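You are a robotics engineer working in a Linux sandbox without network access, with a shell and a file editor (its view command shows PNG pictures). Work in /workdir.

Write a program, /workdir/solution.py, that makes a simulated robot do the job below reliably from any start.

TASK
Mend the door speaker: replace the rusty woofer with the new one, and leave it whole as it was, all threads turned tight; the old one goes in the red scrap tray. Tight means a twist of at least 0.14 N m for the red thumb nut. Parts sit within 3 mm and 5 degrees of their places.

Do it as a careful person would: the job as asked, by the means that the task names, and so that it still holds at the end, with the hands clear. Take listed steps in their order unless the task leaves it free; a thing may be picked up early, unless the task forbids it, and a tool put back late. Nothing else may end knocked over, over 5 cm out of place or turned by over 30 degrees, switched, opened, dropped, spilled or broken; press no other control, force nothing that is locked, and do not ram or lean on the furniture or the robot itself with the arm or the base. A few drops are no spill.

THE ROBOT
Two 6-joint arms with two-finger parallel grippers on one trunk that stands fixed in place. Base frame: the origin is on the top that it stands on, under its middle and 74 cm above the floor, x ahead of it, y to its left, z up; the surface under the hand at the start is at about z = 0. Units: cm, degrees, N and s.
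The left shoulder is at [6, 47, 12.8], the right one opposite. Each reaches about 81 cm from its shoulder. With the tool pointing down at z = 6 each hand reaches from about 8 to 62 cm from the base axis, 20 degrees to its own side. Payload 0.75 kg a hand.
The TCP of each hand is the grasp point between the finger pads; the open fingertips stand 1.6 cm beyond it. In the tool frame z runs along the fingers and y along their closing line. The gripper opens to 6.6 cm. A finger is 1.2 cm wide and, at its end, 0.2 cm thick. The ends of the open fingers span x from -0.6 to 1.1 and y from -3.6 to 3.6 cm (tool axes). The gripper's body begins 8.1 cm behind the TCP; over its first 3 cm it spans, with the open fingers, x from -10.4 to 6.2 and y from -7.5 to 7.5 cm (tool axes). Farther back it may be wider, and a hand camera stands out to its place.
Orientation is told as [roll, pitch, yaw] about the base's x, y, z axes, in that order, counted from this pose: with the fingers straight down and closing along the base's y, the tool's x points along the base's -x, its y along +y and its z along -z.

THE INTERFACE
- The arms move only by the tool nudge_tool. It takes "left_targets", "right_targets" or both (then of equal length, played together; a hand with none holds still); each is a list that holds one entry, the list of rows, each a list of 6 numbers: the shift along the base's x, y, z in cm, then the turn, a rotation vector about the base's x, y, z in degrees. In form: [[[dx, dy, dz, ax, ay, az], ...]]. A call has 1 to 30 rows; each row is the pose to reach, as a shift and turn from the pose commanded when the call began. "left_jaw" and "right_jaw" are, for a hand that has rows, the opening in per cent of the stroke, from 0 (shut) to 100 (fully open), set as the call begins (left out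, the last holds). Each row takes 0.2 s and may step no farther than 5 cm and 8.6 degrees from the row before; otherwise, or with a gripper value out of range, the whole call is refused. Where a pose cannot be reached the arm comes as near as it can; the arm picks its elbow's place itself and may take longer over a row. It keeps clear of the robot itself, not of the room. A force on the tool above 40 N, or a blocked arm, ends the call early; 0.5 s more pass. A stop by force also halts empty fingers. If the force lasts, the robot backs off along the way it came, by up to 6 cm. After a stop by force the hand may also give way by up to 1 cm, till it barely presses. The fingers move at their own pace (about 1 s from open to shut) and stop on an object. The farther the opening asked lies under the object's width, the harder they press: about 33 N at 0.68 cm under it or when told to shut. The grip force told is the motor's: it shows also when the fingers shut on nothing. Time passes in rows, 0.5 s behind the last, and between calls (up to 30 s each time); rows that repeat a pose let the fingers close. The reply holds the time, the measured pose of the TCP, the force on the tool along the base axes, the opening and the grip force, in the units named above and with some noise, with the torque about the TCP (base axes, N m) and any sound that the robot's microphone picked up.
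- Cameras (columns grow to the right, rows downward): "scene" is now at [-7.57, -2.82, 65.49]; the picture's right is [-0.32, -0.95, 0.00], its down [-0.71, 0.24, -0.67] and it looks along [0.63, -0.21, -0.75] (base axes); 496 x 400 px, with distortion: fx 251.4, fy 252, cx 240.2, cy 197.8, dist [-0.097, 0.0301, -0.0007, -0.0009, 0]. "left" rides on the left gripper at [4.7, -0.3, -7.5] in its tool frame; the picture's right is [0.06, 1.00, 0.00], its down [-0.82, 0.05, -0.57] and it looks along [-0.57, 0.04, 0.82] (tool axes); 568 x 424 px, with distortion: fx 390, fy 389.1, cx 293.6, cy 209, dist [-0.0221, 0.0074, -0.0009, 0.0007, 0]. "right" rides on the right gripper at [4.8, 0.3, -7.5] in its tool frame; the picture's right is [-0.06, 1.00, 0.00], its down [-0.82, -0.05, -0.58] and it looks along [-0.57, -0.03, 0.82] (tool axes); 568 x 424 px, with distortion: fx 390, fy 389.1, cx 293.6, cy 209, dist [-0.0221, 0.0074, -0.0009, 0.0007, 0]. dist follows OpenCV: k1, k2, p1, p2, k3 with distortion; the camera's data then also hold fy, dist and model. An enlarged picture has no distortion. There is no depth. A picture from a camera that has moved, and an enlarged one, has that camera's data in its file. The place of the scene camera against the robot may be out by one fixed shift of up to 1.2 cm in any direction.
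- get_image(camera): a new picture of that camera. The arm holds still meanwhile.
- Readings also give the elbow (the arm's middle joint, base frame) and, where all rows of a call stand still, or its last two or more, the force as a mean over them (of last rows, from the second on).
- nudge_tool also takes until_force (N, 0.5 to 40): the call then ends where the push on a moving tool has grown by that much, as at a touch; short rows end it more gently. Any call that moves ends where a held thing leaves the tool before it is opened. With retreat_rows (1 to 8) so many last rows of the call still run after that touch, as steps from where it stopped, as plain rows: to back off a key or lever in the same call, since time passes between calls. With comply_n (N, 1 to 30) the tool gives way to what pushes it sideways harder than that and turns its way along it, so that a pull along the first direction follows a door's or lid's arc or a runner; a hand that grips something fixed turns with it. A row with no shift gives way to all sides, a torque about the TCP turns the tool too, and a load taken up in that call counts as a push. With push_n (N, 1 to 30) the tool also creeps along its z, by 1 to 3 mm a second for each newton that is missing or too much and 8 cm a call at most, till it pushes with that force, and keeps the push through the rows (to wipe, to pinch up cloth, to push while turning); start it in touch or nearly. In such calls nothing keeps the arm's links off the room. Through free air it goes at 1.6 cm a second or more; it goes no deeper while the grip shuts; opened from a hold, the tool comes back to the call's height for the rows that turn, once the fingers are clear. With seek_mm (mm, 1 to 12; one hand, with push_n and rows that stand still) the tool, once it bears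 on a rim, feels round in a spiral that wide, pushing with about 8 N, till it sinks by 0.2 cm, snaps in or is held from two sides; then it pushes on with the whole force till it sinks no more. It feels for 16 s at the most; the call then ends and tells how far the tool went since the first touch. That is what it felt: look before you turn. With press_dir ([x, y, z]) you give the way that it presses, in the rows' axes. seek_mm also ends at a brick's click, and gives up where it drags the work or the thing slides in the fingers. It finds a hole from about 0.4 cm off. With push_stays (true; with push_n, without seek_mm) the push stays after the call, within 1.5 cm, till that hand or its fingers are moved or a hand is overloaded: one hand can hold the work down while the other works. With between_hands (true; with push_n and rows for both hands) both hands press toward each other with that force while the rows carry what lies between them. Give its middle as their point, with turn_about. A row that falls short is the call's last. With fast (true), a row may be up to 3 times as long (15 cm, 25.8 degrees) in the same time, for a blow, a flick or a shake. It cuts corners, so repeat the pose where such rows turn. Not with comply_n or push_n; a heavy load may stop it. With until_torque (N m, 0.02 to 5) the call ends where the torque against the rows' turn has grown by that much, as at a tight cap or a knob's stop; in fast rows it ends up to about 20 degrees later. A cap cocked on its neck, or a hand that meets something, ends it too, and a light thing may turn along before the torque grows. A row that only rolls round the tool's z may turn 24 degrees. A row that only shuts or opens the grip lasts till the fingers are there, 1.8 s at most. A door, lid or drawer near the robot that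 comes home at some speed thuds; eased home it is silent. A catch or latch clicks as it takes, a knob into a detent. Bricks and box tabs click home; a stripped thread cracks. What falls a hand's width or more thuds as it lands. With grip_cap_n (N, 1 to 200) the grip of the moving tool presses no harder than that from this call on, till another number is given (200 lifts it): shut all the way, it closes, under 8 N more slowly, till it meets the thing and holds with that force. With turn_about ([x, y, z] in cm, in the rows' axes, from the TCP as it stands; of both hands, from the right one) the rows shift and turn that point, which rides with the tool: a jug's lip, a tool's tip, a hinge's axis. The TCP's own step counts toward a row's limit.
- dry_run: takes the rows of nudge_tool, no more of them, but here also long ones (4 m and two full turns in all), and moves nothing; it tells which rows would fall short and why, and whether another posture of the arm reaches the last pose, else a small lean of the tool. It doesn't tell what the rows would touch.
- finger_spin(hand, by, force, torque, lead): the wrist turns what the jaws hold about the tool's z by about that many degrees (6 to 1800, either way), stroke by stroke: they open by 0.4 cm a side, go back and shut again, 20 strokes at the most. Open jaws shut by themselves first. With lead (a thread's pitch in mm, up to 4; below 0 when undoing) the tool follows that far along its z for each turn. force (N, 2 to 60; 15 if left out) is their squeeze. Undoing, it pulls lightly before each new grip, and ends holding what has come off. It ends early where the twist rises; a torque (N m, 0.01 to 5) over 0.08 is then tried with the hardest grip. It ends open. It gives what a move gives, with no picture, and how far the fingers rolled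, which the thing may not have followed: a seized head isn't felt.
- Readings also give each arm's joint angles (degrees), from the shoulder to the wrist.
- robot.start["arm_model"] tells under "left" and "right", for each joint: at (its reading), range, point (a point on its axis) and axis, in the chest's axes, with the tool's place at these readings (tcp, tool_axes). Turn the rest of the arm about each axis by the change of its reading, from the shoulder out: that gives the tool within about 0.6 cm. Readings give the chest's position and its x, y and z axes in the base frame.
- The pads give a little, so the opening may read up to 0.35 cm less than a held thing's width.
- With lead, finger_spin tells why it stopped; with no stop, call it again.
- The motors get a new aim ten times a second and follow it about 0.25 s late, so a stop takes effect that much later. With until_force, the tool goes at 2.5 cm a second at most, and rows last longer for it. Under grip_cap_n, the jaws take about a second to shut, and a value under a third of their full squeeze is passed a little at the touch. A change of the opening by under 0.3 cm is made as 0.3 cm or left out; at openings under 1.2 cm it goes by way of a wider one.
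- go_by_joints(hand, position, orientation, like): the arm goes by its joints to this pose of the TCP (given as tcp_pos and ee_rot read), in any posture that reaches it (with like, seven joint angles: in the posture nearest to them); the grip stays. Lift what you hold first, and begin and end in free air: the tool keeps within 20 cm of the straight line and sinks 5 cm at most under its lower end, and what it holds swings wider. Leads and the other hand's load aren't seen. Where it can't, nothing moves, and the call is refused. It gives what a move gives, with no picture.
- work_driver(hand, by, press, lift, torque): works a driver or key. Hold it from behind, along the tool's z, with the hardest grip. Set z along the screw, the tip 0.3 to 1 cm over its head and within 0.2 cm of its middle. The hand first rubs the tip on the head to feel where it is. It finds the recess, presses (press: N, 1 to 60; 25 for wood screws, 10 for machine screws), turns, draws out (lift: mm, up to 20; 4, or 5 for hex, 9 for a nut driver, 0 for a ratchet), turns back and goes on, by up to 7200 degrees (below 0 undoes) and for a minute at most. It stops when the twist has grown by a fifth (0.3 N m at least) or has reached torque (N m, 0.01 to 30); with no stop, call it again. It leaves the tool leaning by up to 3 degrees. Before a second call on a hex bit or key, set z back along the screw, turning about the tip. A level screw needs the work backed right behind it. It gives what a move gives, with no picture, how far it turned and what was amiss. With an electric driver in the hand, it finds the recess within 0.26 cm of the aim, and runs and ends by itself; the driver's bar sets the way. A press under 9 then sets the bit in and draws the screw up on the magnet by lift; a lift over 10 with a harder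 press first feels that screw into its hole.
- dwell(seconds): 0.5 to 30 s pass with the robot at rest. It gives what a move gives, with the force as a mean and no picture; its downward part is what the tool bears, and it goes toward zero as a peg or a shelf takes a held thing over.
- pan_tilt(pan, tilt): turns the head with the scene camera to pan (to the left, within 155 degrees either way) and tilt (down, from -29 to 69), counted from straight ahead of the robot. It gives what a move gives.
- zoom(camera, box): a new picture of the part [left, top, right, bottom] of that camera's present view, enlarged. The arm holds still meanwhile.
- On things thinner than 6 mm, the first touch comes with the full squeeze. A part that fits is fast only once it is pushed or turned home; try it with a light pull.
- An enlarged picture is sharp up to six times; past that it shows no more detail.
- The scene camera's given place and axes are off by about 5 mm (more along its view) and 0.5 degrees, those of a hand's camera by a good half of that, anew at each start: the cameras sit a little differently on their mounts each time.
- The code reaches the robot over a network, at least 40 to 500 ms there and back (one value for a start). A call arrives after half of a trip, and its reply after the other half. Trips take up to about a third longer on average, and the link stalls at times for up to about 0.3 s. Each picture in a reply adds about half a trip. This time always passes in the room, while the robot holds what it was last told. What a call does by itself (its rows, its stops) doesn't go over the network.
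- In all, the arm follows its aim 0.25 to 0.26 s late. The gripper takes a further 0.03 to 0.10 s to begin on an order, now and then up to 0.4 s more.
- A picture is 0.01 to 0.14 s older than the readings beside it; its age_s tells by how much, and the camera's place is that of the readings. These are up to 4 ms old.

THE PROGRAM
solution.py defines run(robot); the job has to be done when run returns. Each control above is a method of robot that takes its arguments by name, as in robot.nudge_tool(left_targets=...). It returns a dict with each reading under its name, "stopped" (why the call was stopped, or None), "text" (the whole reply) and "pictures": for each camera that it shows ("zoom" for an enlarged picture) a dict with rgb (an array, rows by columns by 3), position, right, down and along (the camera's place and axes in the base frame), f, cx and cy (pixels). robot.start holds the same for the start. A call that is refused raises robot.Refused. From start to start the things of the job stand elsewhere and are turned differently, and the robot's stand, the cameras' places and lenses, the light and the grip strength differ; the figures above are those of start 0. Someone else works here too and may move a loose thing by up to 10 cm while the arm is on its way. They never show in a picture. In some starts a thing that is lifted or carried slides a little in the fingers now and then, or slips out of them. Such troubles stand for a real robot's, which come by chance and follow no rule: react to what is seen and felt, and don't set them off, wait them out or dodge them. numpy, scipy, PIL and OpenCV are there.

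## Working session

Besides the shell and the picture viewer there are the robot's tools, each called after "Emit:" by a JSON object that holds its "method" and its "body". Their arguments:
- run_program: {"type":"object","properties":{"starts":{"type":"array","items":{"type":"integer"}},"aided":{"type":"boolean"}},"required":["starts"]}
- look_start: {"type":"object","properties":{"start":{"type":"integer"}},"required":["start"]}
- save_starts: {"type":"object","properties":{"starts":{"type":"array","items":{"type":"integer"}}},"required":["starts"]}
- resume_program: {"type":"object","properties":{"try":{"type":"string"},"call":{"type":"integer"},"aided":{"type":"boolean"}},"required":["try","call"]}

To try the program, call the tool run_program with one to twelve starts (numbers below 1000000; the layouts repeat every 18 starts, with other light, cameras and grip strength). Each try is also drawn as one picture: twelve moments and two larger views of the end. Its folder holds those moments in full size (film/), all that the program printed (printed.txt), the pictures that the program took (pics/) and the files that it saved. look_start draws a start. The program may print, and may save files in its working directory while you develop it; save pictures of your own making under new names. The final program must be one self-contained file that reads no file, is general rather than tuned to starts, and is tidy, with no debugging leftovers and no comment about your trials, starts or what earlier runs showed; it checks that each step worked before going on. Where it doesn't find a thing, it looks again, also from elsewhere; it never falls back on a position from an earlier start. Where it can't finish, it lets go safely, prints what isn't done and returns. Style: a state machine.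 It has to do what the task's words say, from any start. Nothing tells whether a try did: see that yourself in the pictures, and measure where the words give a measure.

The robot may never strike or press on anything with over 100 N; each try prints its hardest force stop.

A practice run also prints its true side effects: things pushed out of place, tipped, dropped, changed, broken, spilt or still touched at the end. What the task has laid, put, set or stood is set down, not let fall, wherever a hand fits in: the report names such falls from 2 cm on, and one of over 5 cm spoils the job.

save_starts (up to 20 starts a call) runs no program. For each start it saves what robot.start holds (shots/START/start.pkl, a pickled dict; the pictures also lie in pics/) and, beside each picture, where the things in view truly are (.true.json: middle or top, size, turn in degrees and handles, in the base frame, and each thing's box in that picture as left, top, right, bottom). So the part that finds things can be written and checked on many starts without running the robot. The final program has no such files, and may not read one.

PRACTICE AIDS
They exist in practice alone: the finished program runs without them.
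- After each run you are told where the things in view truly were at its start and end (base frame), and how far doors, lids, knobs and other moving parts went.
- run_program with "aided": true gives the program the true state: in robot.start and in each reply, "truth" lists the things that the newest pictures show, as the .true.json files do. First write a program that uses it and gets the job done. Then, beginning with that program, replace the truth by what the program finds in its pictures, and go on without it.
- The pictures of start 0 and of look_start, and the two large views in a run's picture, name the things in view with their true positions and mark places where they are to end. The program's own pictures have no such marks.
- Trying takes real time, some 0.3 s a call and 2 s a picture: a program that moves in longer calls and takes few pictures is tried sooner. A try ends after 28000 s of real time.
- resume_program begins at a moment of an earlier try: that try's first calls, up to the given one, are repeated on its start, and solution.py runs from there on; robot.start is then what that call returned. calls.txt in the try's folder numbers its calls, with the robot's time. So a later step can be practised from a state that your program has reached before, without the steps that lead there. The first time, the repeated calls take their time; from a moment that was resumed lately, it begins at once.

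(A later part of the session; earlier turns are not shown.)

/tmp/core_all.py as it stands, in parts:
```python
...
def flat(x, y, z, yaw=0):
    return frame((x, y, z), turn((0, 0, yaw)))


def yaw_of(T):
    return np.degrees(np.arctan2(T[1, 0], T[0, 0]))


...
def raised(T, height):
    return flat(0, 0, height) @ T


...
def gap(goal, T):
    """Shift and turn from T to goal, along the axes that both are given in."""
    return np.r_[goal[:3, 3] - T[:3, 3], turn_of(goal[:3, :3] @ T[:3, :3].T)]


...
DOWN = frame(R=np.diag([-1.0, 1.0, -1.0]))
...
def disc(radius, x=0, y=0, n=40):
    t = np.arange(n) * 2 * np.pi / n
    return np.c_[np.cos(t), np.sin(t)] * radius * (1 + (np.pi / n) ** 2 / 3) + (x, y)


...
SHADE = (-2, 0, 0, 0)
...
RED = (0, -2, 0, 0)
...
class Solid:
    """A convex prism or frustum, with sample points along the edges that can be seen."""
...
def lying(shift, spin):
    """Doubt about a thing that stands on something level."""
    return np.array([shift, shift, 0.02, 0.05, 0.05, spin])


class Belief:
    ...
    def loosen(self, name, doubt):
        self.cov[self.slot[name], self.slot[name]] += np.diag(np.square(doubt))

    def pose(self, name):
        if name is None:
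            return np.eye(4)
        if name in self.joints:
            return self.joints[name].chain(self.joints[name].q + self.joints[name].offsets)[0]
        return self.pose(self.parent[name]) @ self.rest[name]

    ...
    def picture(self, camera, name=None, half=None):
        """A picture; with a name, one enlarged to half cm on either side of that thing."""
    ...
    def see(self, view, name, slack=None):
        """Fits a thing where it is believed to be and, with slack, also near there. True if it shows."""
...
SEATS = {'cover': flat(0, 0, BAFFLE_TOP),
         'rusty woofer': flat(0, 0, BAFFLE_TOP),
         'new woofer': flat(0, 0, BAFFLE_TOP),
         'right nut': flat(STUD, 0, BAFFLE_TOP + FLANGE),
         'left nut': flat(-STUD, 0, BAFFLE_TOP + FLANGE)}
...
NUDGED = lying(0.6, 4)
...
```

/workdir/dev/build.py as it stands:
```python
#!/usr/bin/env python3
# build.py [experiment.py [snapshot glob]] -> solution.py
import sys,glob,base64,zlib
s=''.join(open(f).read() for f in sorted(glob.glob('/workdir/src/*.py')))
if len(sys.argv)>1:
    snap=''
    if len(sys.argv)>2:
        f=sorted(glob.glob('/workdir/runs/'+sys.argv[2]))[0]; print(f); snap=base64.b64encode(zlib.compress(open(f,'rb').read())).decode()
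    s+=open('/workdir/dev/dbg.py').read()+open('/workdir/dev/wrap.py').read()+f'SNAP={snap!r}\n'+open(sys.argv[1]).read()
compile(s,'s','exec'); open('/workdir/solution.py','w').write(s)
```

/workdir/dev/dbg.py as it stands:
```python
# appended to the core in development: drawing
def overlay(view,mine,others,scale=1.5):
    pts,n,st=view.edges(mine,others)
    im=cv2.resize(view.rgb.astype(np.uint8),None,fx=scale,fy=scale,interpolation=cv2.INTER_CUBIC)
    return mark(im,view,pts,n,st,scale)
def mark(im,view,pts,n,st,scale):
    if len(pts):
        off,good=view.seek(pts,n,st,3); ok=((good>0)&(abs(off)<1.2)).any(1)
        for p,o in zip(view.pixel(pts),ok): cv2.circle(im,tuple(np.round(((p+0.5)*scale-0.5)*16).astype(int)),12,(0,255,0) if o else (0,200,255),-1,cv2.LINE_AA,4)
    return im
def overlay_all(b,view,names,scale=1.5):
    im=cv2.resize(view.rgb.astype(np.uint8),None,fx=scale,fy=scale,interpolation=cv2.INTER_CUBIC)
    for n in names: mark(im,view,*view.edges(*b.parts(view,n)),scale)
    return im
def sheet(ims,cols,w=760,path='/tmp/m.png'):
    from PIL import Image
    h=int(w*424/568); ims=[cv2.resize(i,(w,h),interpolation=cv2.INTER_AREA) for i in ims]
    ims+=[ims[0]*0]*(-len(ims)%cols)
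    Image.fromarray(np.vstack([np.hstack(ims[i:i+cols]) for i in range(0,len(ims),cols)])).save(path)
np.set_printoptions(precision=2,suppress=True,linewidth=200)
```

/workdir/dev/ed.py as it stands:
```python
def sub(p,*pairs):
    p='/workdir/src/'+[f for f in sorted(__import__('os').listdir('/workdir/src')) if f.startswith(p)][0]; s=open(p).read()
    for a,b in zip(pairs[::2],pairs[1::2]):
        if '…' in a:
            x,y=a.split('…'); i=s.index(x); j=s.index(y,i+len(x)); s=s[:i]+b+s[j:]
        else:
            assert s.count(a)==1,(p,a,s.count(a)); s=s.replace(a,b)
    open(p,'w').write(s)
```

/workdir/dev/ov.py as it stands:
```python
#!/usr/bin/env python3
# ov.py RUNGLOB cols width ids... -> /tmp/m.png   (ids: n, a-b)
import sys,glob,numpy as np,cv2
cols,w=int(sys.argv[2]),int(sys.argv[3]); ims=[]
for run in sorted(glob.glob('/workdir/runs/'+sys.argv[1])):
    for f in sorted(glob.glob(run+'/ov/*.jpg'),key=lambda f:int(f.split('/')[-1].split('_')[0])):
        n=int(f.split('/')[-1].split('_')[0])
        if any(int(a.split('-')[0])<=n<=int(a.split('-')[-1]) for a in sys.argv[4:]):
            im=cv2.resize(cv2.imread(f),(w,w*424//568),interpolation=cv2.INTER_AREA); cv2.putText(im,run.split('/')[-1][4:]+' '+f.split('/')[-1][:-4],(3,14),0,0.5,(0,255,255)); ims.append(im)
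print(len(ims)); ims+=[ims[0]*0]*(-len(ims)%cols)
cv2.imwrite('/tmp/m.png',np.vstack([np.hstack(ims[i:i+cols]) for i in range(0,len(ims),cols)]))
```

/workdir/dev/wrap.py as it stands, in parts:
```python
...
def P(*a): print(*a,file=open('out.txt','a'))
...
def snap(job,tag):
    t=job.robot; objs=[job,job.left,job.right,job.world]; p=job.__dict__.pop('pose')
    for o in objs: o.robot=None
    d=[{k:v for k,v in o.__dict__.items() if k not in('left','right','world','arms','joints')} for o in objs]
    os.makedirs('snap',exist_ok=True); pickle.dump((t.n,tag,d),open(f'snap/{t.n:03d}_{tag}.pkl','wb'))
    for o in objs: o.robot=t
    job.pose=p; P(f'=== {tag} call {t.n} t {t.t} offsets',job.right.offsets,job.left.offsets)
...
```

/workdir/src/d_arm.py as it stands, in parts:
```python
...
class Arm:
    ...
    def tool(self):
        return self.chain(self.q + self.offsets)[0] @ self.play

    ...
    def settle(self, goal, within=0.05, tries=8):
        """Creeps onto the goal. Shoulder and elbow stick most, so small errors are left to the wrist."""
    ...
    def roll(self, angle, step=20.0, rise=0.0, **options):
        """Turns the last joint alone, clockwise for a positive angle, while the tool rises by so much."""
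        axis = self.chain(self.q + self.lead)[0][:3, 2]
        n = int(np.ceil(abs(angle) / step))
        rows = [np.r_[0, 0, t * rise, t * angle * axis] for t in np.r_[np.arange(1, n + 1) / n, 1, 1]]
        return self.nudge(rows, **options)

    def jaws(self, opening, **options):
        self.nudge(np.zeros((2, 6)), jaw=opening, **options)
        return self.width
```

```bash
cd /workdir; ls runs/017_start0/ov | tr '\n' ' '; python3 dev/ov.py '017_start0' 3 600 90-135; cut -c1-210 runs/017_start0/out.txt | grep -v '^       miss' | head -70
```

```text
098_right.jpg 104_right.jpg 112_right.jpg 119_right.jpg 127_right.jpg 130_right.jpg 138_right.jpg 144_right.jpg 152_right.jpg 159_right.jpg 167_right.jpg 174_right.jpg 177_right.jpg 179_right.jpg 181_right.jpg 183_scene.jpg 6
 93 t157.4 nudge_ r {'rows': 2, 'to': [0.0, 0.0, 0.0, 0.0, 0.0, 0.0], 'right_jaw': 46.96969696969697} p [33.33, -21.48, 6.69] [3.5, -0.3, -82.2] F [1.7, 2.4, 3.3] Tz 0.08 w 3.13 0.1 
 94 t158.3 nudge_ r {'rows': 2, 'to': [0.13, 0.32, 0.67, -0.12, 0.07, 0.08]} p [33.37, -21.42, 6.94] [3.2, -0.5, -82.4] F [-6.5, -6.0, -1.9] Tz 0.07 w 3.13 0.1 
 95 t159.4 nudge_ r {'rows': 2, 'to': [-0.02, -0.0, 0.13, -0.21, 0.17, 0.35]} p [33.24, -21.41, 7.04] [2.8, -0.8, -82.0] F [-3.8, -4.8, -1.8] Tz -0.02 w 3.13 0.2 
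 96 t160.4 nudge_ r {'rows': 2, 'to': [0.11, -0.14, 0.03, -0.05, 0.07, -0.61]} p [33.3, -21.42, 7.13] [2.9, -0.9, -82.3] F [-4.9, -5.6, -1.2] Tz 0.02 w 3.13 0.2 
REL [-0.01 -0.06  2.7  -0.39 -0.49  1.21] q [ 44.47   8.84 109.98  -2.82  59.39 128.09]
 97 t161.8 nudge_ r {'rows': 4, 'to': [0.0, 0.0, 0.0, 2.39, 0.1, -36.83]} p [33.38, -21.45, 7.22] [2.7, 1.0, -118.9] F [-4.5, -4.0, -0.2] Tz 0.06 w 3.13 0.1 
REL [  0.02   0.03   2.79  -0.42  -0.55 -35.42] q [ 44.28   8.85 109.78  -2.65  59.62 164.45]
   see 98 right baffle: ok 71/86 d[ 0.01  0.01  0.01  0.06  0.04 -0.05] 72/86 d[ 0.01  0.02  0.01  0.05  0.04 -0.11] ->  [ 33.38 -15.42   1.21  -0.    -0.05 -91.4 ]
   see 98 right right nut: ok 48/66 d[ 0.   -0.02  0.04 -0.    0.   -0.01] ->  [ 33.21 -22.21   4.64  -0.    -0.05 -91.38]
NUT [-0.   -0.02  0.03 -0.    0.    0.01] [([33.5, -21.9, 5.8], -91.0, 0)]
 99 t163.2 nudge_ r {'rows': 2, 'to': [0.05, 0.25, 0.01, 0.32, -0.5, 0.29]} p [33.48, -21.27, 7.26] [2.7, 1.6, -119.1] F [-1.3, -0.6, 0.4] Tz 0.0 w 3.13 0.0 
 100 t164.2 nudge_ r {'rows': 2, 'to': [-0.17, -0.18, -0.01, -0.54, 0.49, -0.01]} p [33.45, -21.4, 7.24] [3.0, 1.1, -119.0] F [0.2, -1.3, -0.1] Tz 0.01 w 3.13 0.1 
 101 t165.2 nudge_ r {'rows': 2, 'to': [-0.08, -0.0, -0.0, -0.02, 0.22, 0.2]} p [33.4, -21.4, 7.25] [2.8, 1.0, -119.0] F [0.7, 0.2, -0.3] Tz 0.02 w 3.13 0.0 
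REL [ -0.04   0.04   2.84  -0.35  -0.6  -35.5 ] q [ 44.37   8.89 109.66  -2.77  59.68 164.69]
 102 t166.6 nudge_ r {'rows': 2, 'to': [0.0, 0.0, 0.0, 0.0, 0.0, 0.0], 'grip_cap_n': 20, 'right_jaw': 0.0} p [33.41, -21.5, 7.22] [2.8, 0.9, -119.1] F [-2.1, -2.3, -0.2] Tz 0.01 w 2.1 17.5 
REL [  0.06   0.05   2.81  -0.37  -0.7  -35.6 ] q [ 44.26   8.87 109.75  -2.8   59.71 164.7 ]
 103 t171.0 nudge_ r {'rows': 19, 'to': [0.0, 0.0, 0.1, -19.52, -0.26, 329.12]} p [33.38, -21.49, 7.25] [1.8, 2.0, -149.6] F [-1.6, -3.4, 0.0] Tz -0.11 w 2.1 16.9 
REL [  0.05   0.02   2.85  -0.46  -0.89 -66.09] q [  44.21    8.91  109.62   -2.59   59.94 -164.94]
   see 104 right baffle: ok 65/96 d[-0.02 -0.01  0.03  0.02  0.01 -0.1 ] 66/93 d[-0.01 -0.08  0.01  0.   -0.   -0.33] ->  [ 33.4  -15.42   1.21  -0.    -0.05 -91.43]
   see 104 right right nut: NO 21/42 d[ 0.02 -0.01  0.05 -0.    0.   -0.01] ->  [ 33.21 -22.21   4.64  -0.    -0.05 -91.38]
NUT [ 0.   -0.01  0.03 -0.01  0.    0.04] [([33.4, -22.0, 5.9], -121.0, 0)]
 105 t172.6 nudge_ r {'rows': 3, 'to': [0.07, 0.06, 1.62, 1.23, -1.28, -0.04]} p [33.23, -21.54, 7.3] [1.9, 1.6, -149.3] F [5.8, 4.4, -11.3] Tz 0.01 w 2.1 16.8 
REL [  0.12  -0.12   2.9   -0.56  -1.29 -65.71] q [  44.31    8.85  109.58   -2.57   60.44 -165.16]
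 106 t173.9 nudge_ r {'rows': 2, 'to': [0.0, 0.0, 0.0, 0.0, 0.0, 0.0], 'right_jaw': 46.96969696969697} p [33.13, -21.43, 7.75] [1.7, 2.1, -149.4] F [1.9, 2.6, -5.3] Tz -0.01 w 3.1 0.1 
REL [  0.01  -0.22   3.34  -0.51  -0.74 -65.79] q [  44.5     8.16  109.58   -2.49   60.61 -164.92]
 107 t174.9 nudge_ r {'rows': 2, 'to': [-0.06, -0.32, -0.9, 0.26, -0.48, -0.09]} p [33.28, -21.59, 7.25] [1.6, 2.9, -149.5] F [7.5, 7.5, -0.3] Tz -0.05 w 3.1 0.0 
 108 t175.9 nudge_ r {'rows': 2, 'to': [-0.04, 0.17, 0.01, 0.18, -0.2, 0.25]} p [33.32, -21.55, 7.25] [1.6, 3.1, -149.3] F [5.3, 5.1, -1.1] Tz -0.01 w 3.1 0.1 
 109 t176.9 nudge_ r {'rows': 2, 'to': [0.02, 0.02, 0.0, 0.05, -0.05, 0.02]} p [33.32, -21.55, 7.26] [1.6, 3.1, -149.2] F [3.5, 2.8, -2.6] Tz 0.0 w 3.1 0.0 
 110 t177.9 nudge_ r {'rows': 2, 'to': [-0.0, -0.0, -0.0, -0.0, 0.01, -0.06]} p [33.32, -21.54, 7.28] [1.6, 3.2, -149.2] F [5.0, 4.4, -2.6] Tz -0.01 w 3.1 0.0 
REL [  0.13  -0.02   2.85  -0.03   0.35 -65.68] q [  44.26    8.05  110.78   -2.72   58.41 -165.18]
 111 t182.3 nudge_ r {'rows': 19, 'to': [0.0, 0.0, 0.0, 30.99, 10.5, -328.55]} p [33.2, -21.38, 7.24] [3.1, 2.2, -118.7] F [5.5, 6.0, -2.1] Tz 0.02 w 3.1 0.0 
REL [ -0.04  -0.13   2.81   0.24   0.52 -35.21] q [ 44.57   7.98 110.98  -2.74  58.03 164.66]
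   see 112 right baffle: ok 43/91 d[ 0.04  0.    0.02 -0.   -0.01 -0.01] 72/88 d[ 0.09 -0.1   0.03  0.05  0.01 -0.63] ->  [ 33.29 -15.5    1.21   0.    -0.06 -92.06]
   see 112 right right nut: ok 45/66 d[ 0.01 -0.13  0.23 -0.    0.   -0.01] ->  [ 33.2  -22.21   4.85  -0.    -0.05 -91.38]
NUT [-0.07  0.05  0.23 -0.01  0.    0.67] [([33.3, -22.0, 5.9], -121.0, 0)]
 113 t183.7 nudge_ r {'rows': 2, 'to': [0.14, 0.1, 0.3, 0.02, -0.09, -0.27]} p [33.19, -21.52, 7.35] [3.1, 1.9, -119.4] F [1.7, 0.8, -4.7] Tz 0.0 w 3.1 0.0 
 114 t184.7 nudge_ r {'rows': 2, 'to': [0.05, 0.16, 0.01, 0.39, -0.21, 0.32]} p [33.18, -21.46, 7.36] [3.0, 2.0, -119.5] F [0.5, -0.1, -3.7] Tz 0.02 w 3.1 0.1 
 115 t185.7 nudge_ r {'rows': 2, 'to': [0.02, -0.05, 0.0, -0.21, -0.11, 0.54]} p [33.39, -21.4, 7.44] [3.5, 2.4, -118.8] F [1.0, 1.1, -5.0] Tz -0.05 w 3.1 0.1 
 116 t186.7 nudge_ r {'rows': 2, 'to': [-0.15, -0.08, -0.02, -0.23, 0.43, 0.07]} p [33.24, -21.49, 7.43] [3.2, 1.9, -118.8] F [-1.0, -0.1, -5.9] Tz 0.03 w 3.1 0.0 
REL [ -0.01   0.07   2.99   0.25   0.2  -34.69] q [ 44.51   7.87 110.71  -2.94  58.67 164.77]
 117 t188.3 nudge_ r {'rows': 2, 'to': [0.0, 0.0, 0.0, 0.0, 0.0, 0.0], 'grip_cap_n': 20, 'right_jaw': 0.0} p [33.27, -21.5, 7.45] [3.3, 1.9, -118.5] F [1.5, 0.6, -0.8] Tz -0.01 w 2.1 17.5 
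REL [  0.     0.1    3.01   0.34   0.2  -34.39] q [ 44.51   7.86 110.69  -3.03  58.66 164.52]
 118 t192.7 nudge_ r {'rows': 19, 'to': [0.0, 0.0, 0.1, -30.37, -11.15, 327.93]} p [33.24, -21.53, 7.55] [1.7, 3.2, -149.2] F [-0.4, -1.0, -8.9] Tz -0.01 w 2.1 18.2 
REL [  0.06   0.06   3.11   0.04   0.29 -65.07] q [  44.41    7.74  110.63   -2.83   58.91 -164.99]
   see 119 right baffle: ok 66/96 d[ 0.01  0.04 -0.    0.03  0.01 -0.17] 69/95 d[ 0.01  0.11  0.01  0.01 -0.01 -0.29] ->  [ 33.41 -15.49   1.21   0.    -0.06 -92.17]
   see 119 right right nut: NO 16/43 d[ 0.02 -0.03  0.13 -0.    0.01 -0.01] ->  [ 33.2  -22.21   4.85  -0.    -0.05 -91.38]
NUT [-0.08  0.05  0.23 -0.01  0.    0.79] [([33.2, -22.0, 6.0], -151.0, 0)]
 120 t194.2 nudge_ r {'rows': 3, 'to': [-0.07, -0.08, 0.8, 0.24, -0.27, -0.04]} p [33.06, -21.59, 7.59] [1.6, 2.8, -149.3] F [4.3, 5.8, -11.5] Tz 0.03 w 2.1 17.8 
REL [  0.09  -0.17   3.18  -0.25  -0.04 -65.01] q [  44.44    7.62  110.69   -2.6    59.34 -164.99]
 121 t195.4 nudge_ r {'rows': 2, 'to': [0.0, 0.0, 0.0, 0.0, 0.0, 0.0], 'right_jaw': 46.96969696969697} p [33.07, -21.57, 8.13] [1.6, 3.2, -149.3] F [0.7, 0.1, -6.0] Tz 0.02 w 3.1 0.1 
REL [  0.08  -0.16   3.72  -0.07   0.34 -64.99] q [  44.5     6.96  110.44   -2.7    59.86 -164.9 ]
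 122 t196.6 nudge_ r {'rows': 3, 'to': [0.31, 0.05, -1.86, -1.51, 0.75, 0.2]} p [33.37, -21.47, 7.56] [1.9, 3.4, -149.1] F [-6.2, -7.2, -0.4] Tz 0.01 w 3.1 0.0 
 123 t197.6 nudge_ r {'rows': 2, 'to': [-0.32, -0.3, -0.47, -0.27, 0.51, -0.14]} p [33.41, -21.51, 7.4] [2.0, 3.5, -149.1] F [-3.3, -2.4, 2.0] Tz 0.06 w 3.1 0.0 
 124 t198.7 nudge_ r {'rows': 2, 'to': [-0.13, -0.1, -0.01, -0.28, 0.37, -0.04]} p [33.28, -21.62, 7.27] [2.1, 3.2, -149.1] F [1.3, 1.9, 3.2] Tz 0.0 w 3.1 0.1 
 125 t199.7 nudge_ r {'rows': 2, 'to': [0.31, 0.38, 0.42, 0.59, -0.49, 0.3]} p [33.23, -21.48, 7.34] [1.7, 3.1, -148.7] F [-5.5, -5.0, -0.7] Tz 0.0 w 3.1 0.0 
REL [ -0.01   0.01   2.93  -0.02   0.22 -64.44] q [  44.45    8.02  110.7    -2.78   58.64 -165.46]
 126 t204.0 nudge_ r {'rows': 19, 'to': [0.0, 0.0, 0.0, 24.18, 4.69, -329.54]} p [33.38, -21.42, 7.43] [3.2, 2.0, -119.0] F [-3.8, -5.1, -0.3] Tz 0.01 w 3.1 0.1 
REL [ -0.08   0.16   3.01   0.27   0.3  -34.75] q [ 44.42   8.07 110.44  -2.91  58.65 164.87]
   see 127 right baffle: ok 42/88 d[ 0.06  0.01  0.01 -0.01 -0.   -0.03] 64/80 d[ 0.09 -0.19  0.01  0.02  0.01 -0.6 ] ->  [ 33.22 -15.58   1.21   0.    -0.06 -92.77]
   see 127 right right nut: NO 16/66 d[-0.   -0.07  0.34 -0.    0.   -0.  ] ->  [ 33.2  -22.21   4.85  -0.    -0.05 -91.38]
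NUT [-0.17  0.31  0.23 -0.01  0.    1.39] [([33.1, -22.1, 6.0], -151.0, 0)]
REL [ -0.14   0.31   3.02  -0.01   0.4  -34.24] q [ 44.34   7.92 110.63  -2.59  58.65 164.71]
 128 t206.0 nudge_ r {'rows': 2, 'to': [0.0, 0.0, 0.0, 0.0, 0.0, 0.0], 'grip_cap_n': 20, 'right_jaw': 0.0} p [33.26, -21.29, 7.45] [3.2, 1.9, -119.2] F [-3.7, -2.7, 1.0] Tz -0.08 w 2.05 19.1 
REL [ -0.3    0.29   3.04   0.25   0.18 -34.37] q [ 44.72   8.12 110.32  -2.97  58.84 165.39]
 129 t210.4 nudge_ r {'rows': 19, 'to': [0.0, 0.0, 0.1, -24.32, -4.39, 329.46]} p [33.5, -21.39, 7.47] [1.8, 3.5, -149.3] F [-4.9, -5.8, -0.7] Tz -0.07 w 2.04 19.2 
REL [ -0.2    0.53   3.05   0.29   0.52 -64.48] q [  44.37    8.14  110.27   -3.04   58.61 -164.8 ]
   see 130 right baffle: ok 65/96 d[-0.05 -0.   -0.   -0.01  0.02 -0.01] 64/96 d[-0.06  0.18  0.   -0.01 -0.    0.01] ->  [ 33.22 -15.55   1.21   0.01  -0.06 -92.78]
   see 130 right right nut: NO 10/42 d[ 0.01 -0.03  0.29 -0.   -0.   -0.  ] ->  [ 33.2  -22.21   4.84  -0.    -0.05 -91.38]
NUT [-0.14  0.31  0.23 -0.01  0.    1.39] [([33.1, -22.0, 6.1], 175.0, 0)]
 131 t211.9 nudge_ r {'rows': 3, 'to': [0.16, 0.15, 1.7, 1.44, -1.48, -0.03]} p [33.41, -21.41, 7.61] [1.9, 3.1, -148.9] F [-0.2, 0.6, -12.2] Tz 0.01 w 2.04 18.9 
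```

View /tmp/m.png

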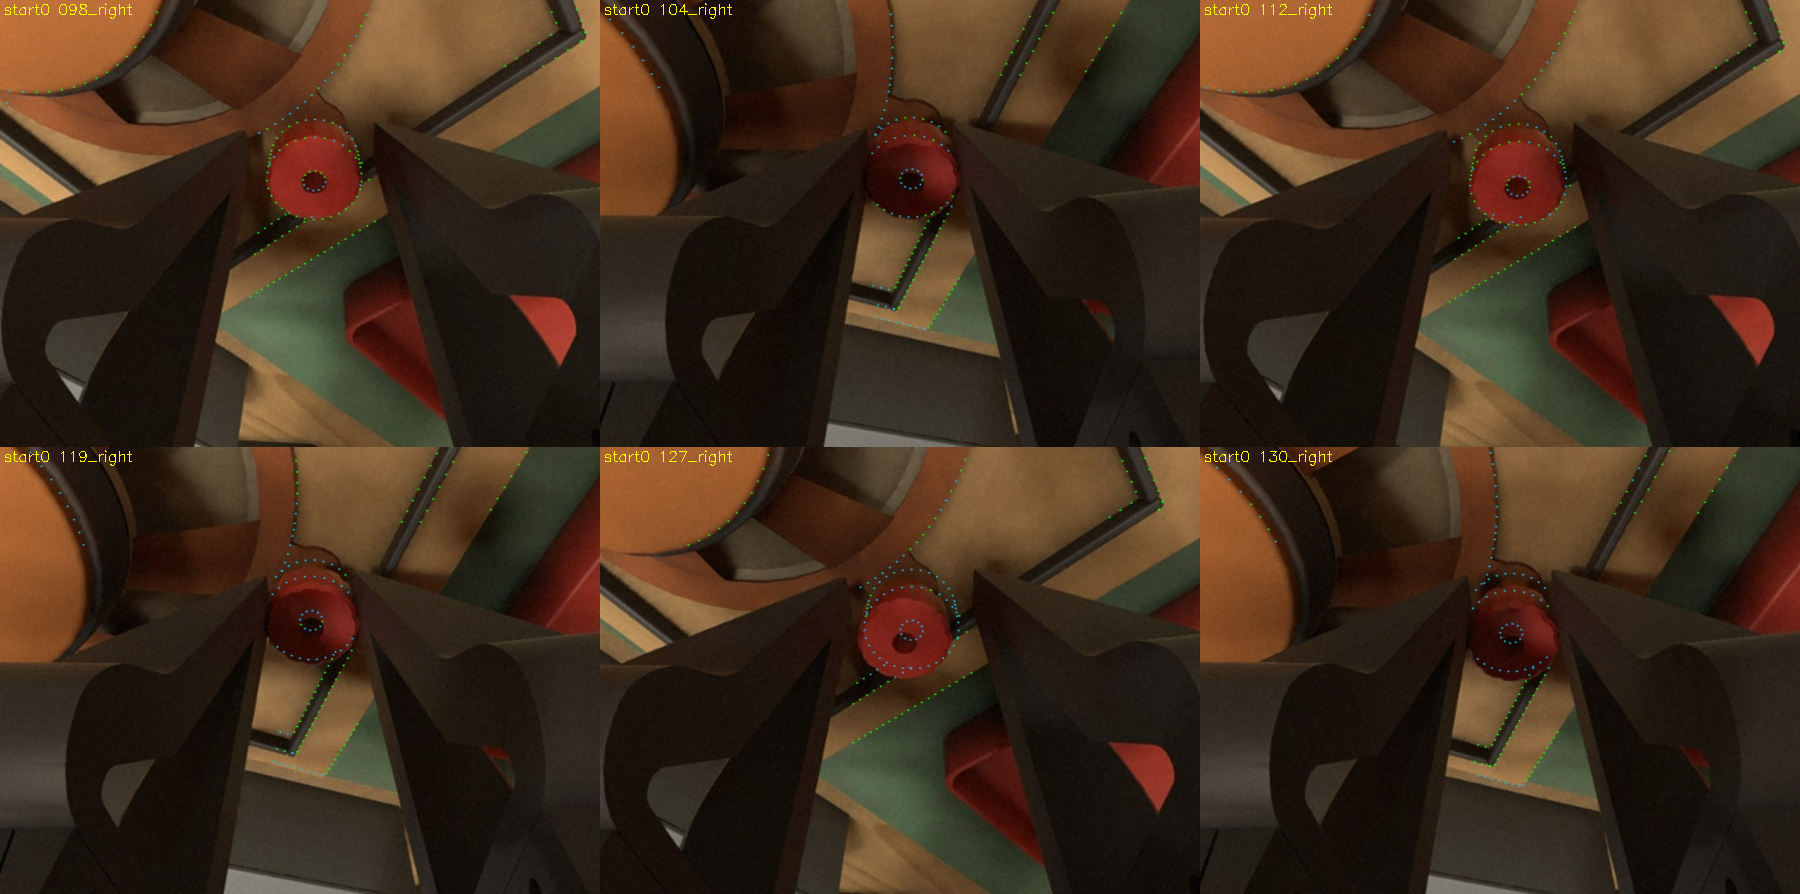

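```bash
cd /workdir; python3 - <<'E'
import sys; sys.path.insert(0,'dev')
from ed import sub
sub('b',"NUT = [Solid(disc(1.08, n=32), 1.46, 2.45, RED, SHADE, spacing=0.2),","NUT = [Solid(disc(1.08, n=32), 1.46, 2.45, RED, FOLD, spacing=0.2),",
 "SHADE = (-2, 0, 0, 0)\n","SHADE = (-2, 0, 0, 0)\nFOLD = (0, 0, 2.5, 0)\n")
E
cat > dev/x4.py <<'E'
def experiment(job,state):
    w=job.world; r=job.right; name='right nut'
    def rel(): P('REL',gap(inv(job.pose('baffle')@SEATS[name])@r.tool(),DOWN),'q',r.q)
    def nut():
        v=w.picture('right'); w.loosen('baffle',lying(0.05,0.3)); w.see(v,'baffle',NUDGED); w.see(v,name)
        t=[a for a in job.robot.truth if 'nut' in a['name'] and a['centre'][1]<-18]
        P('NUT',gap(inv(job.pose('baffle')@SEATS[name])@job.pose(name),np.eye(4)),[(a['centre'],a['yaw'],a.get('tilt')) for a in t])
    def centre(dz=0):
        r.settle(job.pose(name)@flat(0,0,2.7+dz,yaw_of(r.tool()@DOWN)-yaw_of(job.pose(name)))@DOWN,0.1,4); rel()
    r.jaws(3.2); centre(); r.roll(165-r.q[5],step=23.6); rel(); nut()
    for i in range(14):
        centre(); r.jaws(0,grip_cap_n=20); rel(); z=r.tool()[2,3]
        r.roll(-165-r.q[5],rise=0.09,step=23.6); rel()
        w.rest[name]=raised(w.rest[name],0.09); w.loosen(name,np.array([0.01,0.01,0.05,0,0,0])); nut()
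        snap(job,f'held{i}')
        r.jaws(3.2); nut(); centre(); r.roll(165-r.q[5],step=23.6); rel(); nut()
        t=[a for a in job.robot.truth if 'nut' in a['name'] and a['centre'][1]<-18]
        if not t or t[0].get('tilt',0)>20: break
    w.picture('scene',name,6)
E
python3 dev/build.py dev/x4.py '015_start0/snap/092*'
```

```text
/workdir/runs/015_start0/snap/092_spin.pkl
```

Emit:
{"method": "resume_program", "body": {"try": "015_start0", "call": 92, "aided": true}}

```text
start 0: the program ran to its end; ended at 383 s after 162 calls; force stops 0; side effects: none; picture: runs/018_start0/film.png
truly, at the start (base frame, cm): new woofer middle [35.9, 11.7, 3.6], turned -9.0 degrees; grey splash cover middle [33.8, -14.8, 8.1], turned -90.0 degrees; scrap top [37.8, -39.1, 1.6], turned -90.0 degrees; green work shorts middle [33.2, 33.1, 3.4], its own corners (two of the hem, then the upper outer ends) [[32.2, 28.5, 0.1], [45.1, 29.4, 0.1], [45.0, 39.8, 0.5], [30.2, 42.4, 0.2]], the middle of its top edge [40.8, 35.1, 0.1], 18% lying open; red scrap tray middle [37.8, -39.1, 2.6], turned -90.0 degrees; speaker baffle middle [33.8, -14.8, 3.5], turned -90.0 degrees; green work board middle [35.8, -14.8, 0.6], turned -90.0 degrees
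truly, at the end (base frame, cm): new woofer middle [14.5, 0.4, 2.4], turned 91.0 degrees; red thumb nut middle [33.6, -8.6, 5.8], turned -92.0 degrees; red thumb nut middle [33.0, -22.2, 6.3], turned -144.0 degrees; grey splash cover middle [12.5, -23.6, 3.8], turned -90.0 degrees; rusty woofer middle [33.3, -15.4, 6.7], turned -92.0 degrees; speaker baffle middle [33.3, -15.4, 3.5], turned -92.0 degrees; green work board middle [35.8, -14.8, 0.6], turned -90.0 degrees; red scrap tray middle [37.8, -39.1, 2.6], turned -90.0 degrees; green work shorts middle [33.2, 33.1, 3.4], its own corners (two of the hem, then the upper outer ends) [[32.2, 28.5, 0.1], [45.1, 29.4, 0.1], [45.0, 39.8, 0.5], [30.2, 42.4, 0.2]], the middle of its top edge [40.8, 35.1, 0.1], 18% lying open; speaker leaflet middle [63.2, -11.2, 13.3], turned -90.0 degrees
```

```bash
cd /workdir; grep -E '^(NUT|REL|===)' runs/018_start0/out.txt | sed 's/ q \[.*//; s/offsets.*//' | cut -c1-130; python3 dev/ov.py '018_start0' 6 320 90-235
```

```text
REL [ 0.04 -0.01  2.43 -0.12 -0.06  1.07]
REL [ -0.06  -0.13   2.45  -0.41  -0.14 -35.46]
NUT [ 0.  0.  0. -0. -0.  0.] [([33.5, -21.9, 5.8], -91.0, 0)]
REL [ -0.03  -0.06   2.59  -0.38  -0.35 -35.35]
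REL [  0.05   0.05   2.72  -0.21  -0.49 -35.35]
REL [  0.04   0.07   2.76   0.16  -0.69 -65.87]
NUT [ 0.    0.    0.09 -0.    0.    0.  ] [([33.5, -21.9, 5.9], -122.0, 0)]
=== held0 call 101 t 167.4 
NUT [ 0.    0.    0.09 -0.    0.    0.  ] [([33.5, -21.9, 5.9], -122.0, 0)]
REL [  0.02  -0.05   2.79  -0.13  -0.55 -65.71]
REL [ -0.04   0.27   2.76   0.13  -0.24 -35.5 ]
NUT [ 0.    0.    0.09  0.    0.   -0.  ] [([33.5, -21.9, 5.9], -122.0, 0)]
REL [  0.05  -0.01   2.88   0.02  -0.14 -35.27]
REL [  0.09   0.07   2.86   0.14  -0.06 -35.28]
REL [  0.11  -0.03   2.97   0.07  -0.05 -65.98]
NUT [ 0.    0.    0.18 -0.    0.    0.  ] [([33.4, -22.0, 6.0], -152.0, 0)]
=== held1 call 112 t 182.9 
NUT [ 0.    0.    0.18 -0.    0.   -0.  ] [([33.4, -22.0, 6.0], -152.0, 0)]
REL [  0.14   0.03   2.91   0.19   0.15 -65.45]
REL [  0.18  -0.19   2.54  -0.29  -0.27 -35.14]
NUT [-0.    0.    0.18  0.   -0.   -0.  ] [([33.4, -22.0, 6.0], -152.0, 0)]
REL [  0.07   0.14   2.99   0.28  -0.45 -35.39]
REL [  0.03   0.11   3.     0.18  -0.43 -35.39]
REL [  0.04   0.11   3.04   0.25  -0.39 -65.4 ]
NUT [-0.    0.    0.27  0.   -0.   -0.  ] [([33.4, -22.0, 6.1], 178.0, 0)]
=== held2 call 127 t 203.1 
NUT [ 0.    0.    0.26  0.   -0.   -0.  ] [([33.4, -22.0, 6.1], 179.0, 0)]
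REL [  0.01  -0.08   3.02  -0.17  -0.27 -65.  ]
REL [  0.04  -0.02   2.87  -0.16  -0.32 -35.38]
NUT [-0.    0.    0.26 -0.   -0.    0.  ] [([33.4, -22.0, 6.1], 179.0, 0)]
REL [  0.01   0.02   2.86  -0.18  -0.28 -35.87]
REL [  0.13   0.01   2.74   0.03  -0.33 -35.89]
REL [  0.21  -0.23   2.8   -0.02  -1.23 -65.57]
NUT [-0.    0.    0.35 -0.   -0.    0.  ] [([33.2, -22.1, 6.1], 149.0, 0)]
=== held3 call 135 t 216.1 
NUT [-0.    0.    0.35  0.    0.   -0.  ] [([33.2, -22.1, 6.1], 149.0, 0)]
REL [  0.11   0.06   3.1    0.2    0.54 -64.57]
REL [  0.08  -0.11   2.93  -0.58   0.22 -34.33]
NUT [-0.    0.    0.34  0.   -0.   -0.  ] [([33.2, -22.1, 6.1], 149.0, 0)]
REL [  0.08   0.18   3.16   0.2   -0.02 -34.64]
REL [  0.01   0.1    3.14   0.09   0.   -34.54]
REL [  0.12   0.06   3.22   0.23  -1.21 -64.51]
NUT [-0.    0.    0.43  0.    0.    0.  ] [([33.1, -22.2, 6.2], 120.0, 0)]
=== held4 call 150 t 235.9 
NUT [-0.    0.    0.43  0.   -0.    0.  ] [([33.1, -22.2, 6.2], 120.0, 0)]
REL [  0.     0.06   3.22   0.16  -0.79 -64.12]
REL [ -0.1    0.2    3.    -0.61  -0.4  -34.12]
NUT [-0.    0.    0.43 -0.   -0.   -0.  ] [([33.1, -22.2, 6.2], 120.0, 0)]
REL [  0.06  -0.03   3.36   0.45   0.59 -34.2 ]
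REL [  0.1    0.04   3.31   0.31   0.42 -34.28]
REL [  0.08   0.04   3.4    0.09   0.11 -64.45]
NUT [-0.    0.    0.51 -0.   -0.    0.  ] [([33.1, -22.2, 6.3], 90.0, 0)]
=== held5 call 159 t 249.3 
NUT [-0.    0.    0.51  0.   -0.   -0.  ] [([33.1, -22.2, 6.3], 90.0, 0)]
REL [  0.03  -0.01   3.25   0.01   0.07 -64.36]
REL [ -0.17   0.04   3.24   0.08   0.07 -33.86]
NUT [-0.   0.   0.5 -0.   0.  -0. ] [([33.1, -22.2, 6.3], 90.0, 0)]
REL [ -0.15  -0.02   3.23  -0.09  -0.05 -34.04]
REL [ -0.02   0.09   3.25  -0.14  -0.24 -34.13]
REL [  0.05   0.07   3.27  -0.14  -0.39 -64.63]
NUT [-0.    0.    0.59  0.    0.    0.  ] [([33.0, -22.2, 6.3], 59.0, 1)]
=== held6 call 171 t 265.7 
NUT [-0.    0.    0.58  0.   -0.    0.  ] [([33.0, -22.2, 6.3], 59.0, 0)]
REL [ -0.02  -0.07   3.3   -0.33  -0.62 -64.15]
REL [ -0.25   0.02   3.26  -0.01   0.03 -33.98]
NUT [-0.   -0.    0.57 -0.    0.    0.  ] [([33.0, -22.2, 6.3], 59.0, 0)]
REL [ -0.01   0.08   3.29  -0.36  -0.43 -34.45]
REL [  0.04   0.1    3.29  -0.36  -0.45 -34.85]
REL [  0.04   0.09   3.3   -0.16  -0.52 -64.96]
NUT [-0.   -0.    0.65 -0.   -0.   -0.  ] [([33.0, -22.2, 6.4], 29.0, 0)]
=== held7 call 180 t 279.4 
NUT [-0.    0.    0.63  0.   -0.    0.  ] [([33.0, -22.2, 6.3], 30.0, 0)]
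REL [  0.12  -0.01   3.34  -0.07  -0.86 -64.27]
REL [  0.     0.01   3.36  -0.34  -0.49 -33.65]
NUT [-0.   -0.    0.62 -0.   -0.    0.  ] [([33.0, -22.2, 6.3], 30.0, 0)]
REL [  0.02  -0.08   3.38  -0.67  -0.4  -33.78]
REL [  0.07   0.01   3.35  -0.33  -0.75 -34.25]
REL [  0.02   0.05   3.39   0.17  -0.79 -64.27]
NUT [-0.   -0.    0.71 -0.    0.   -0.  ] [([33.1, -22.2, 6.4], -1.0, 1)]
=== held8 call 191 t 294.9 
NUT [-0.   -0.    0.71 -0.    0.   -0.  ] [([33.1, -22.2, 6.3], -1.0, 0)]
REL [  0.11   0.07   3.36   0.06  -0.72 -64.24]
REL [  0.02   0.07   3.33  -0.15  -0.37 -34.24]
NUT [-0.01 -0.    0.64  0.    0.   -0.  ] [([33.1, -22.2, 6.3], -1.0, 0)]
REL [  0.06   0.     3.34  -0.43  -0.32 -34.33]
REL [  0.02   0.1    3.32  -0.19  -0.5  -34.37]
REL [  0.02   0.12   3.48   0.09  -0.68 -64.67]
NUT [-0.01 -0.    0.73  0.   -0.    0.  ] [([33.1, -22.2, 6.5], -31.0, 0)]
=== held9 call 202 t 310.7 
NUT [-0.01 -0.    0.73 -0.    0.   -0.  ] [([33.1, -22.2, 6.3], -30.0, 0)]
REL [  0.03  -0.09   3.45  -0.24  -0.54 -64.56]
REL [  0.05   0.1    3.32  -0.87  -0.61 -34.02]
NUT [-0.01 -0.    0.69  0.   -0.    0.  ] [([33.1, -22.2, 6.3], -30.0, 0)]
REL [ -0.01   0.01   3.7    0.45   0.55 -34.34]
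REL [ -0.03  -0.     3.7    0.44   0.56 -34.24]
REL [  0.03   0.02   3.74   0.2    0.51 -64.52]
NUT [-0.01 -0.    0.78 -0.    0.   -0.  ] [([33.0, -22.2, 6.4], -60.0, 1)]
=== held10 call 212 t 325.4 
NUT [-0.01 -0.    0.78 -0.    0.   -0.  ] [([33.0, -22.2, 6.3], -59.0, 0)]
REL [ -0.02  -0.01   3.76   0.3    0.44 -64.44]
REL [ -0.07  -0.14   3.62   0.12   0.01 -33.73]
NUT [-0.01 -0.    0.78 -0.    0.    0.  ] [([33.0, -22.2, 6.3], -59.0, 0)]
REL [ -0.04   0.07   3.59   0.06   0.29 -34.02]
REL [  0.05   0.     3.57  -0.17  -0.28 -33.99]
REL [  0.03  -0.01   3.59  -0.12  -0.36 -64.59]
NUT [-0.01 -0.    0.87 -0.   -0.    0.  ] [([33.0, -22.2, 6.4], -91.0, 1)]
=== held11 call 222 t 340.0 
NUT [-0.01 -0.    0.87 -0.   -0.    0.  ] [([33.0, -22.2, 6.3], -90.0, 0)]
REL [ -0.05   0.03   3.56   0.17  -0.01 -64.17]
REL [  0.22  -0.07   3.47  -0.03  -0.63 -34.05]
NUT [-0.01 -0.    0.87 -0.   -0.    0.  ] [([33.0, -22.2, 6.3], -90.0, 0)]
REL [  0.01  -0.07   3.53  -0.04  -0.56 -34.22]
REL [ -0.03   0.06   3.58   0.02  -0.26 -34.33]
REL [ -0.01   0.07   3.59  -0.21  -0.2  -64.32]
NUT [-0.01 -0.    0.96  0.    0.    0.  ] [([33.1, -22.2, 6.4], -120.0, 0)]
=== held12 call 235 t 357.6 
NUT [-0.01 -0.    0.96  0.   -0.   -0.  ] [([33.0, -22.2, 6.3], -119.0, 0)]
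REL [ -0.07  -0.03   3.63  -0.45  -0.   -64.07]
REL [ -0.16   0.15   3.59   0.15   0.14 -34.34]
NUT [-0.01 -0.    0.96  0.    0.   -0.  ] [([33.0, -22.2, 6.3], -119.0, 0)]
REL [ -0.06   0.03   3.56  -0.05  -0.28 -34.7 ]
REL [  0.09  -0.03   3.62  -0.17  -0.77 -34.57]
REL [  0.01  -0.04   3.67  -0.14  -0.62 -64.48]
NUT [-0.01 -0.    1.05  0.    0.   -0.  ] [([33.0, -22.2, 6.4], -147.0, 3)]
=== held13 call 244 t 371.8 
NUT [-0.01 -0.    1.05 -0.    0.   -0.  ] [([33.0, -22.2, 6.3], -144.0, 0)]
REL [ -0.03  -0.11   3.86  -0.05  -0.02 -63.83]
REL [  0.1   -0.22   3.87   0.01  -0.02 -33.73]
NUT [-0.01 -0.    1.05 -0.   -0.   -0.  ] [([33.0, -22.2, 6.3], -144.0, 0)]
=== end call 254 t 381.7 
38
```

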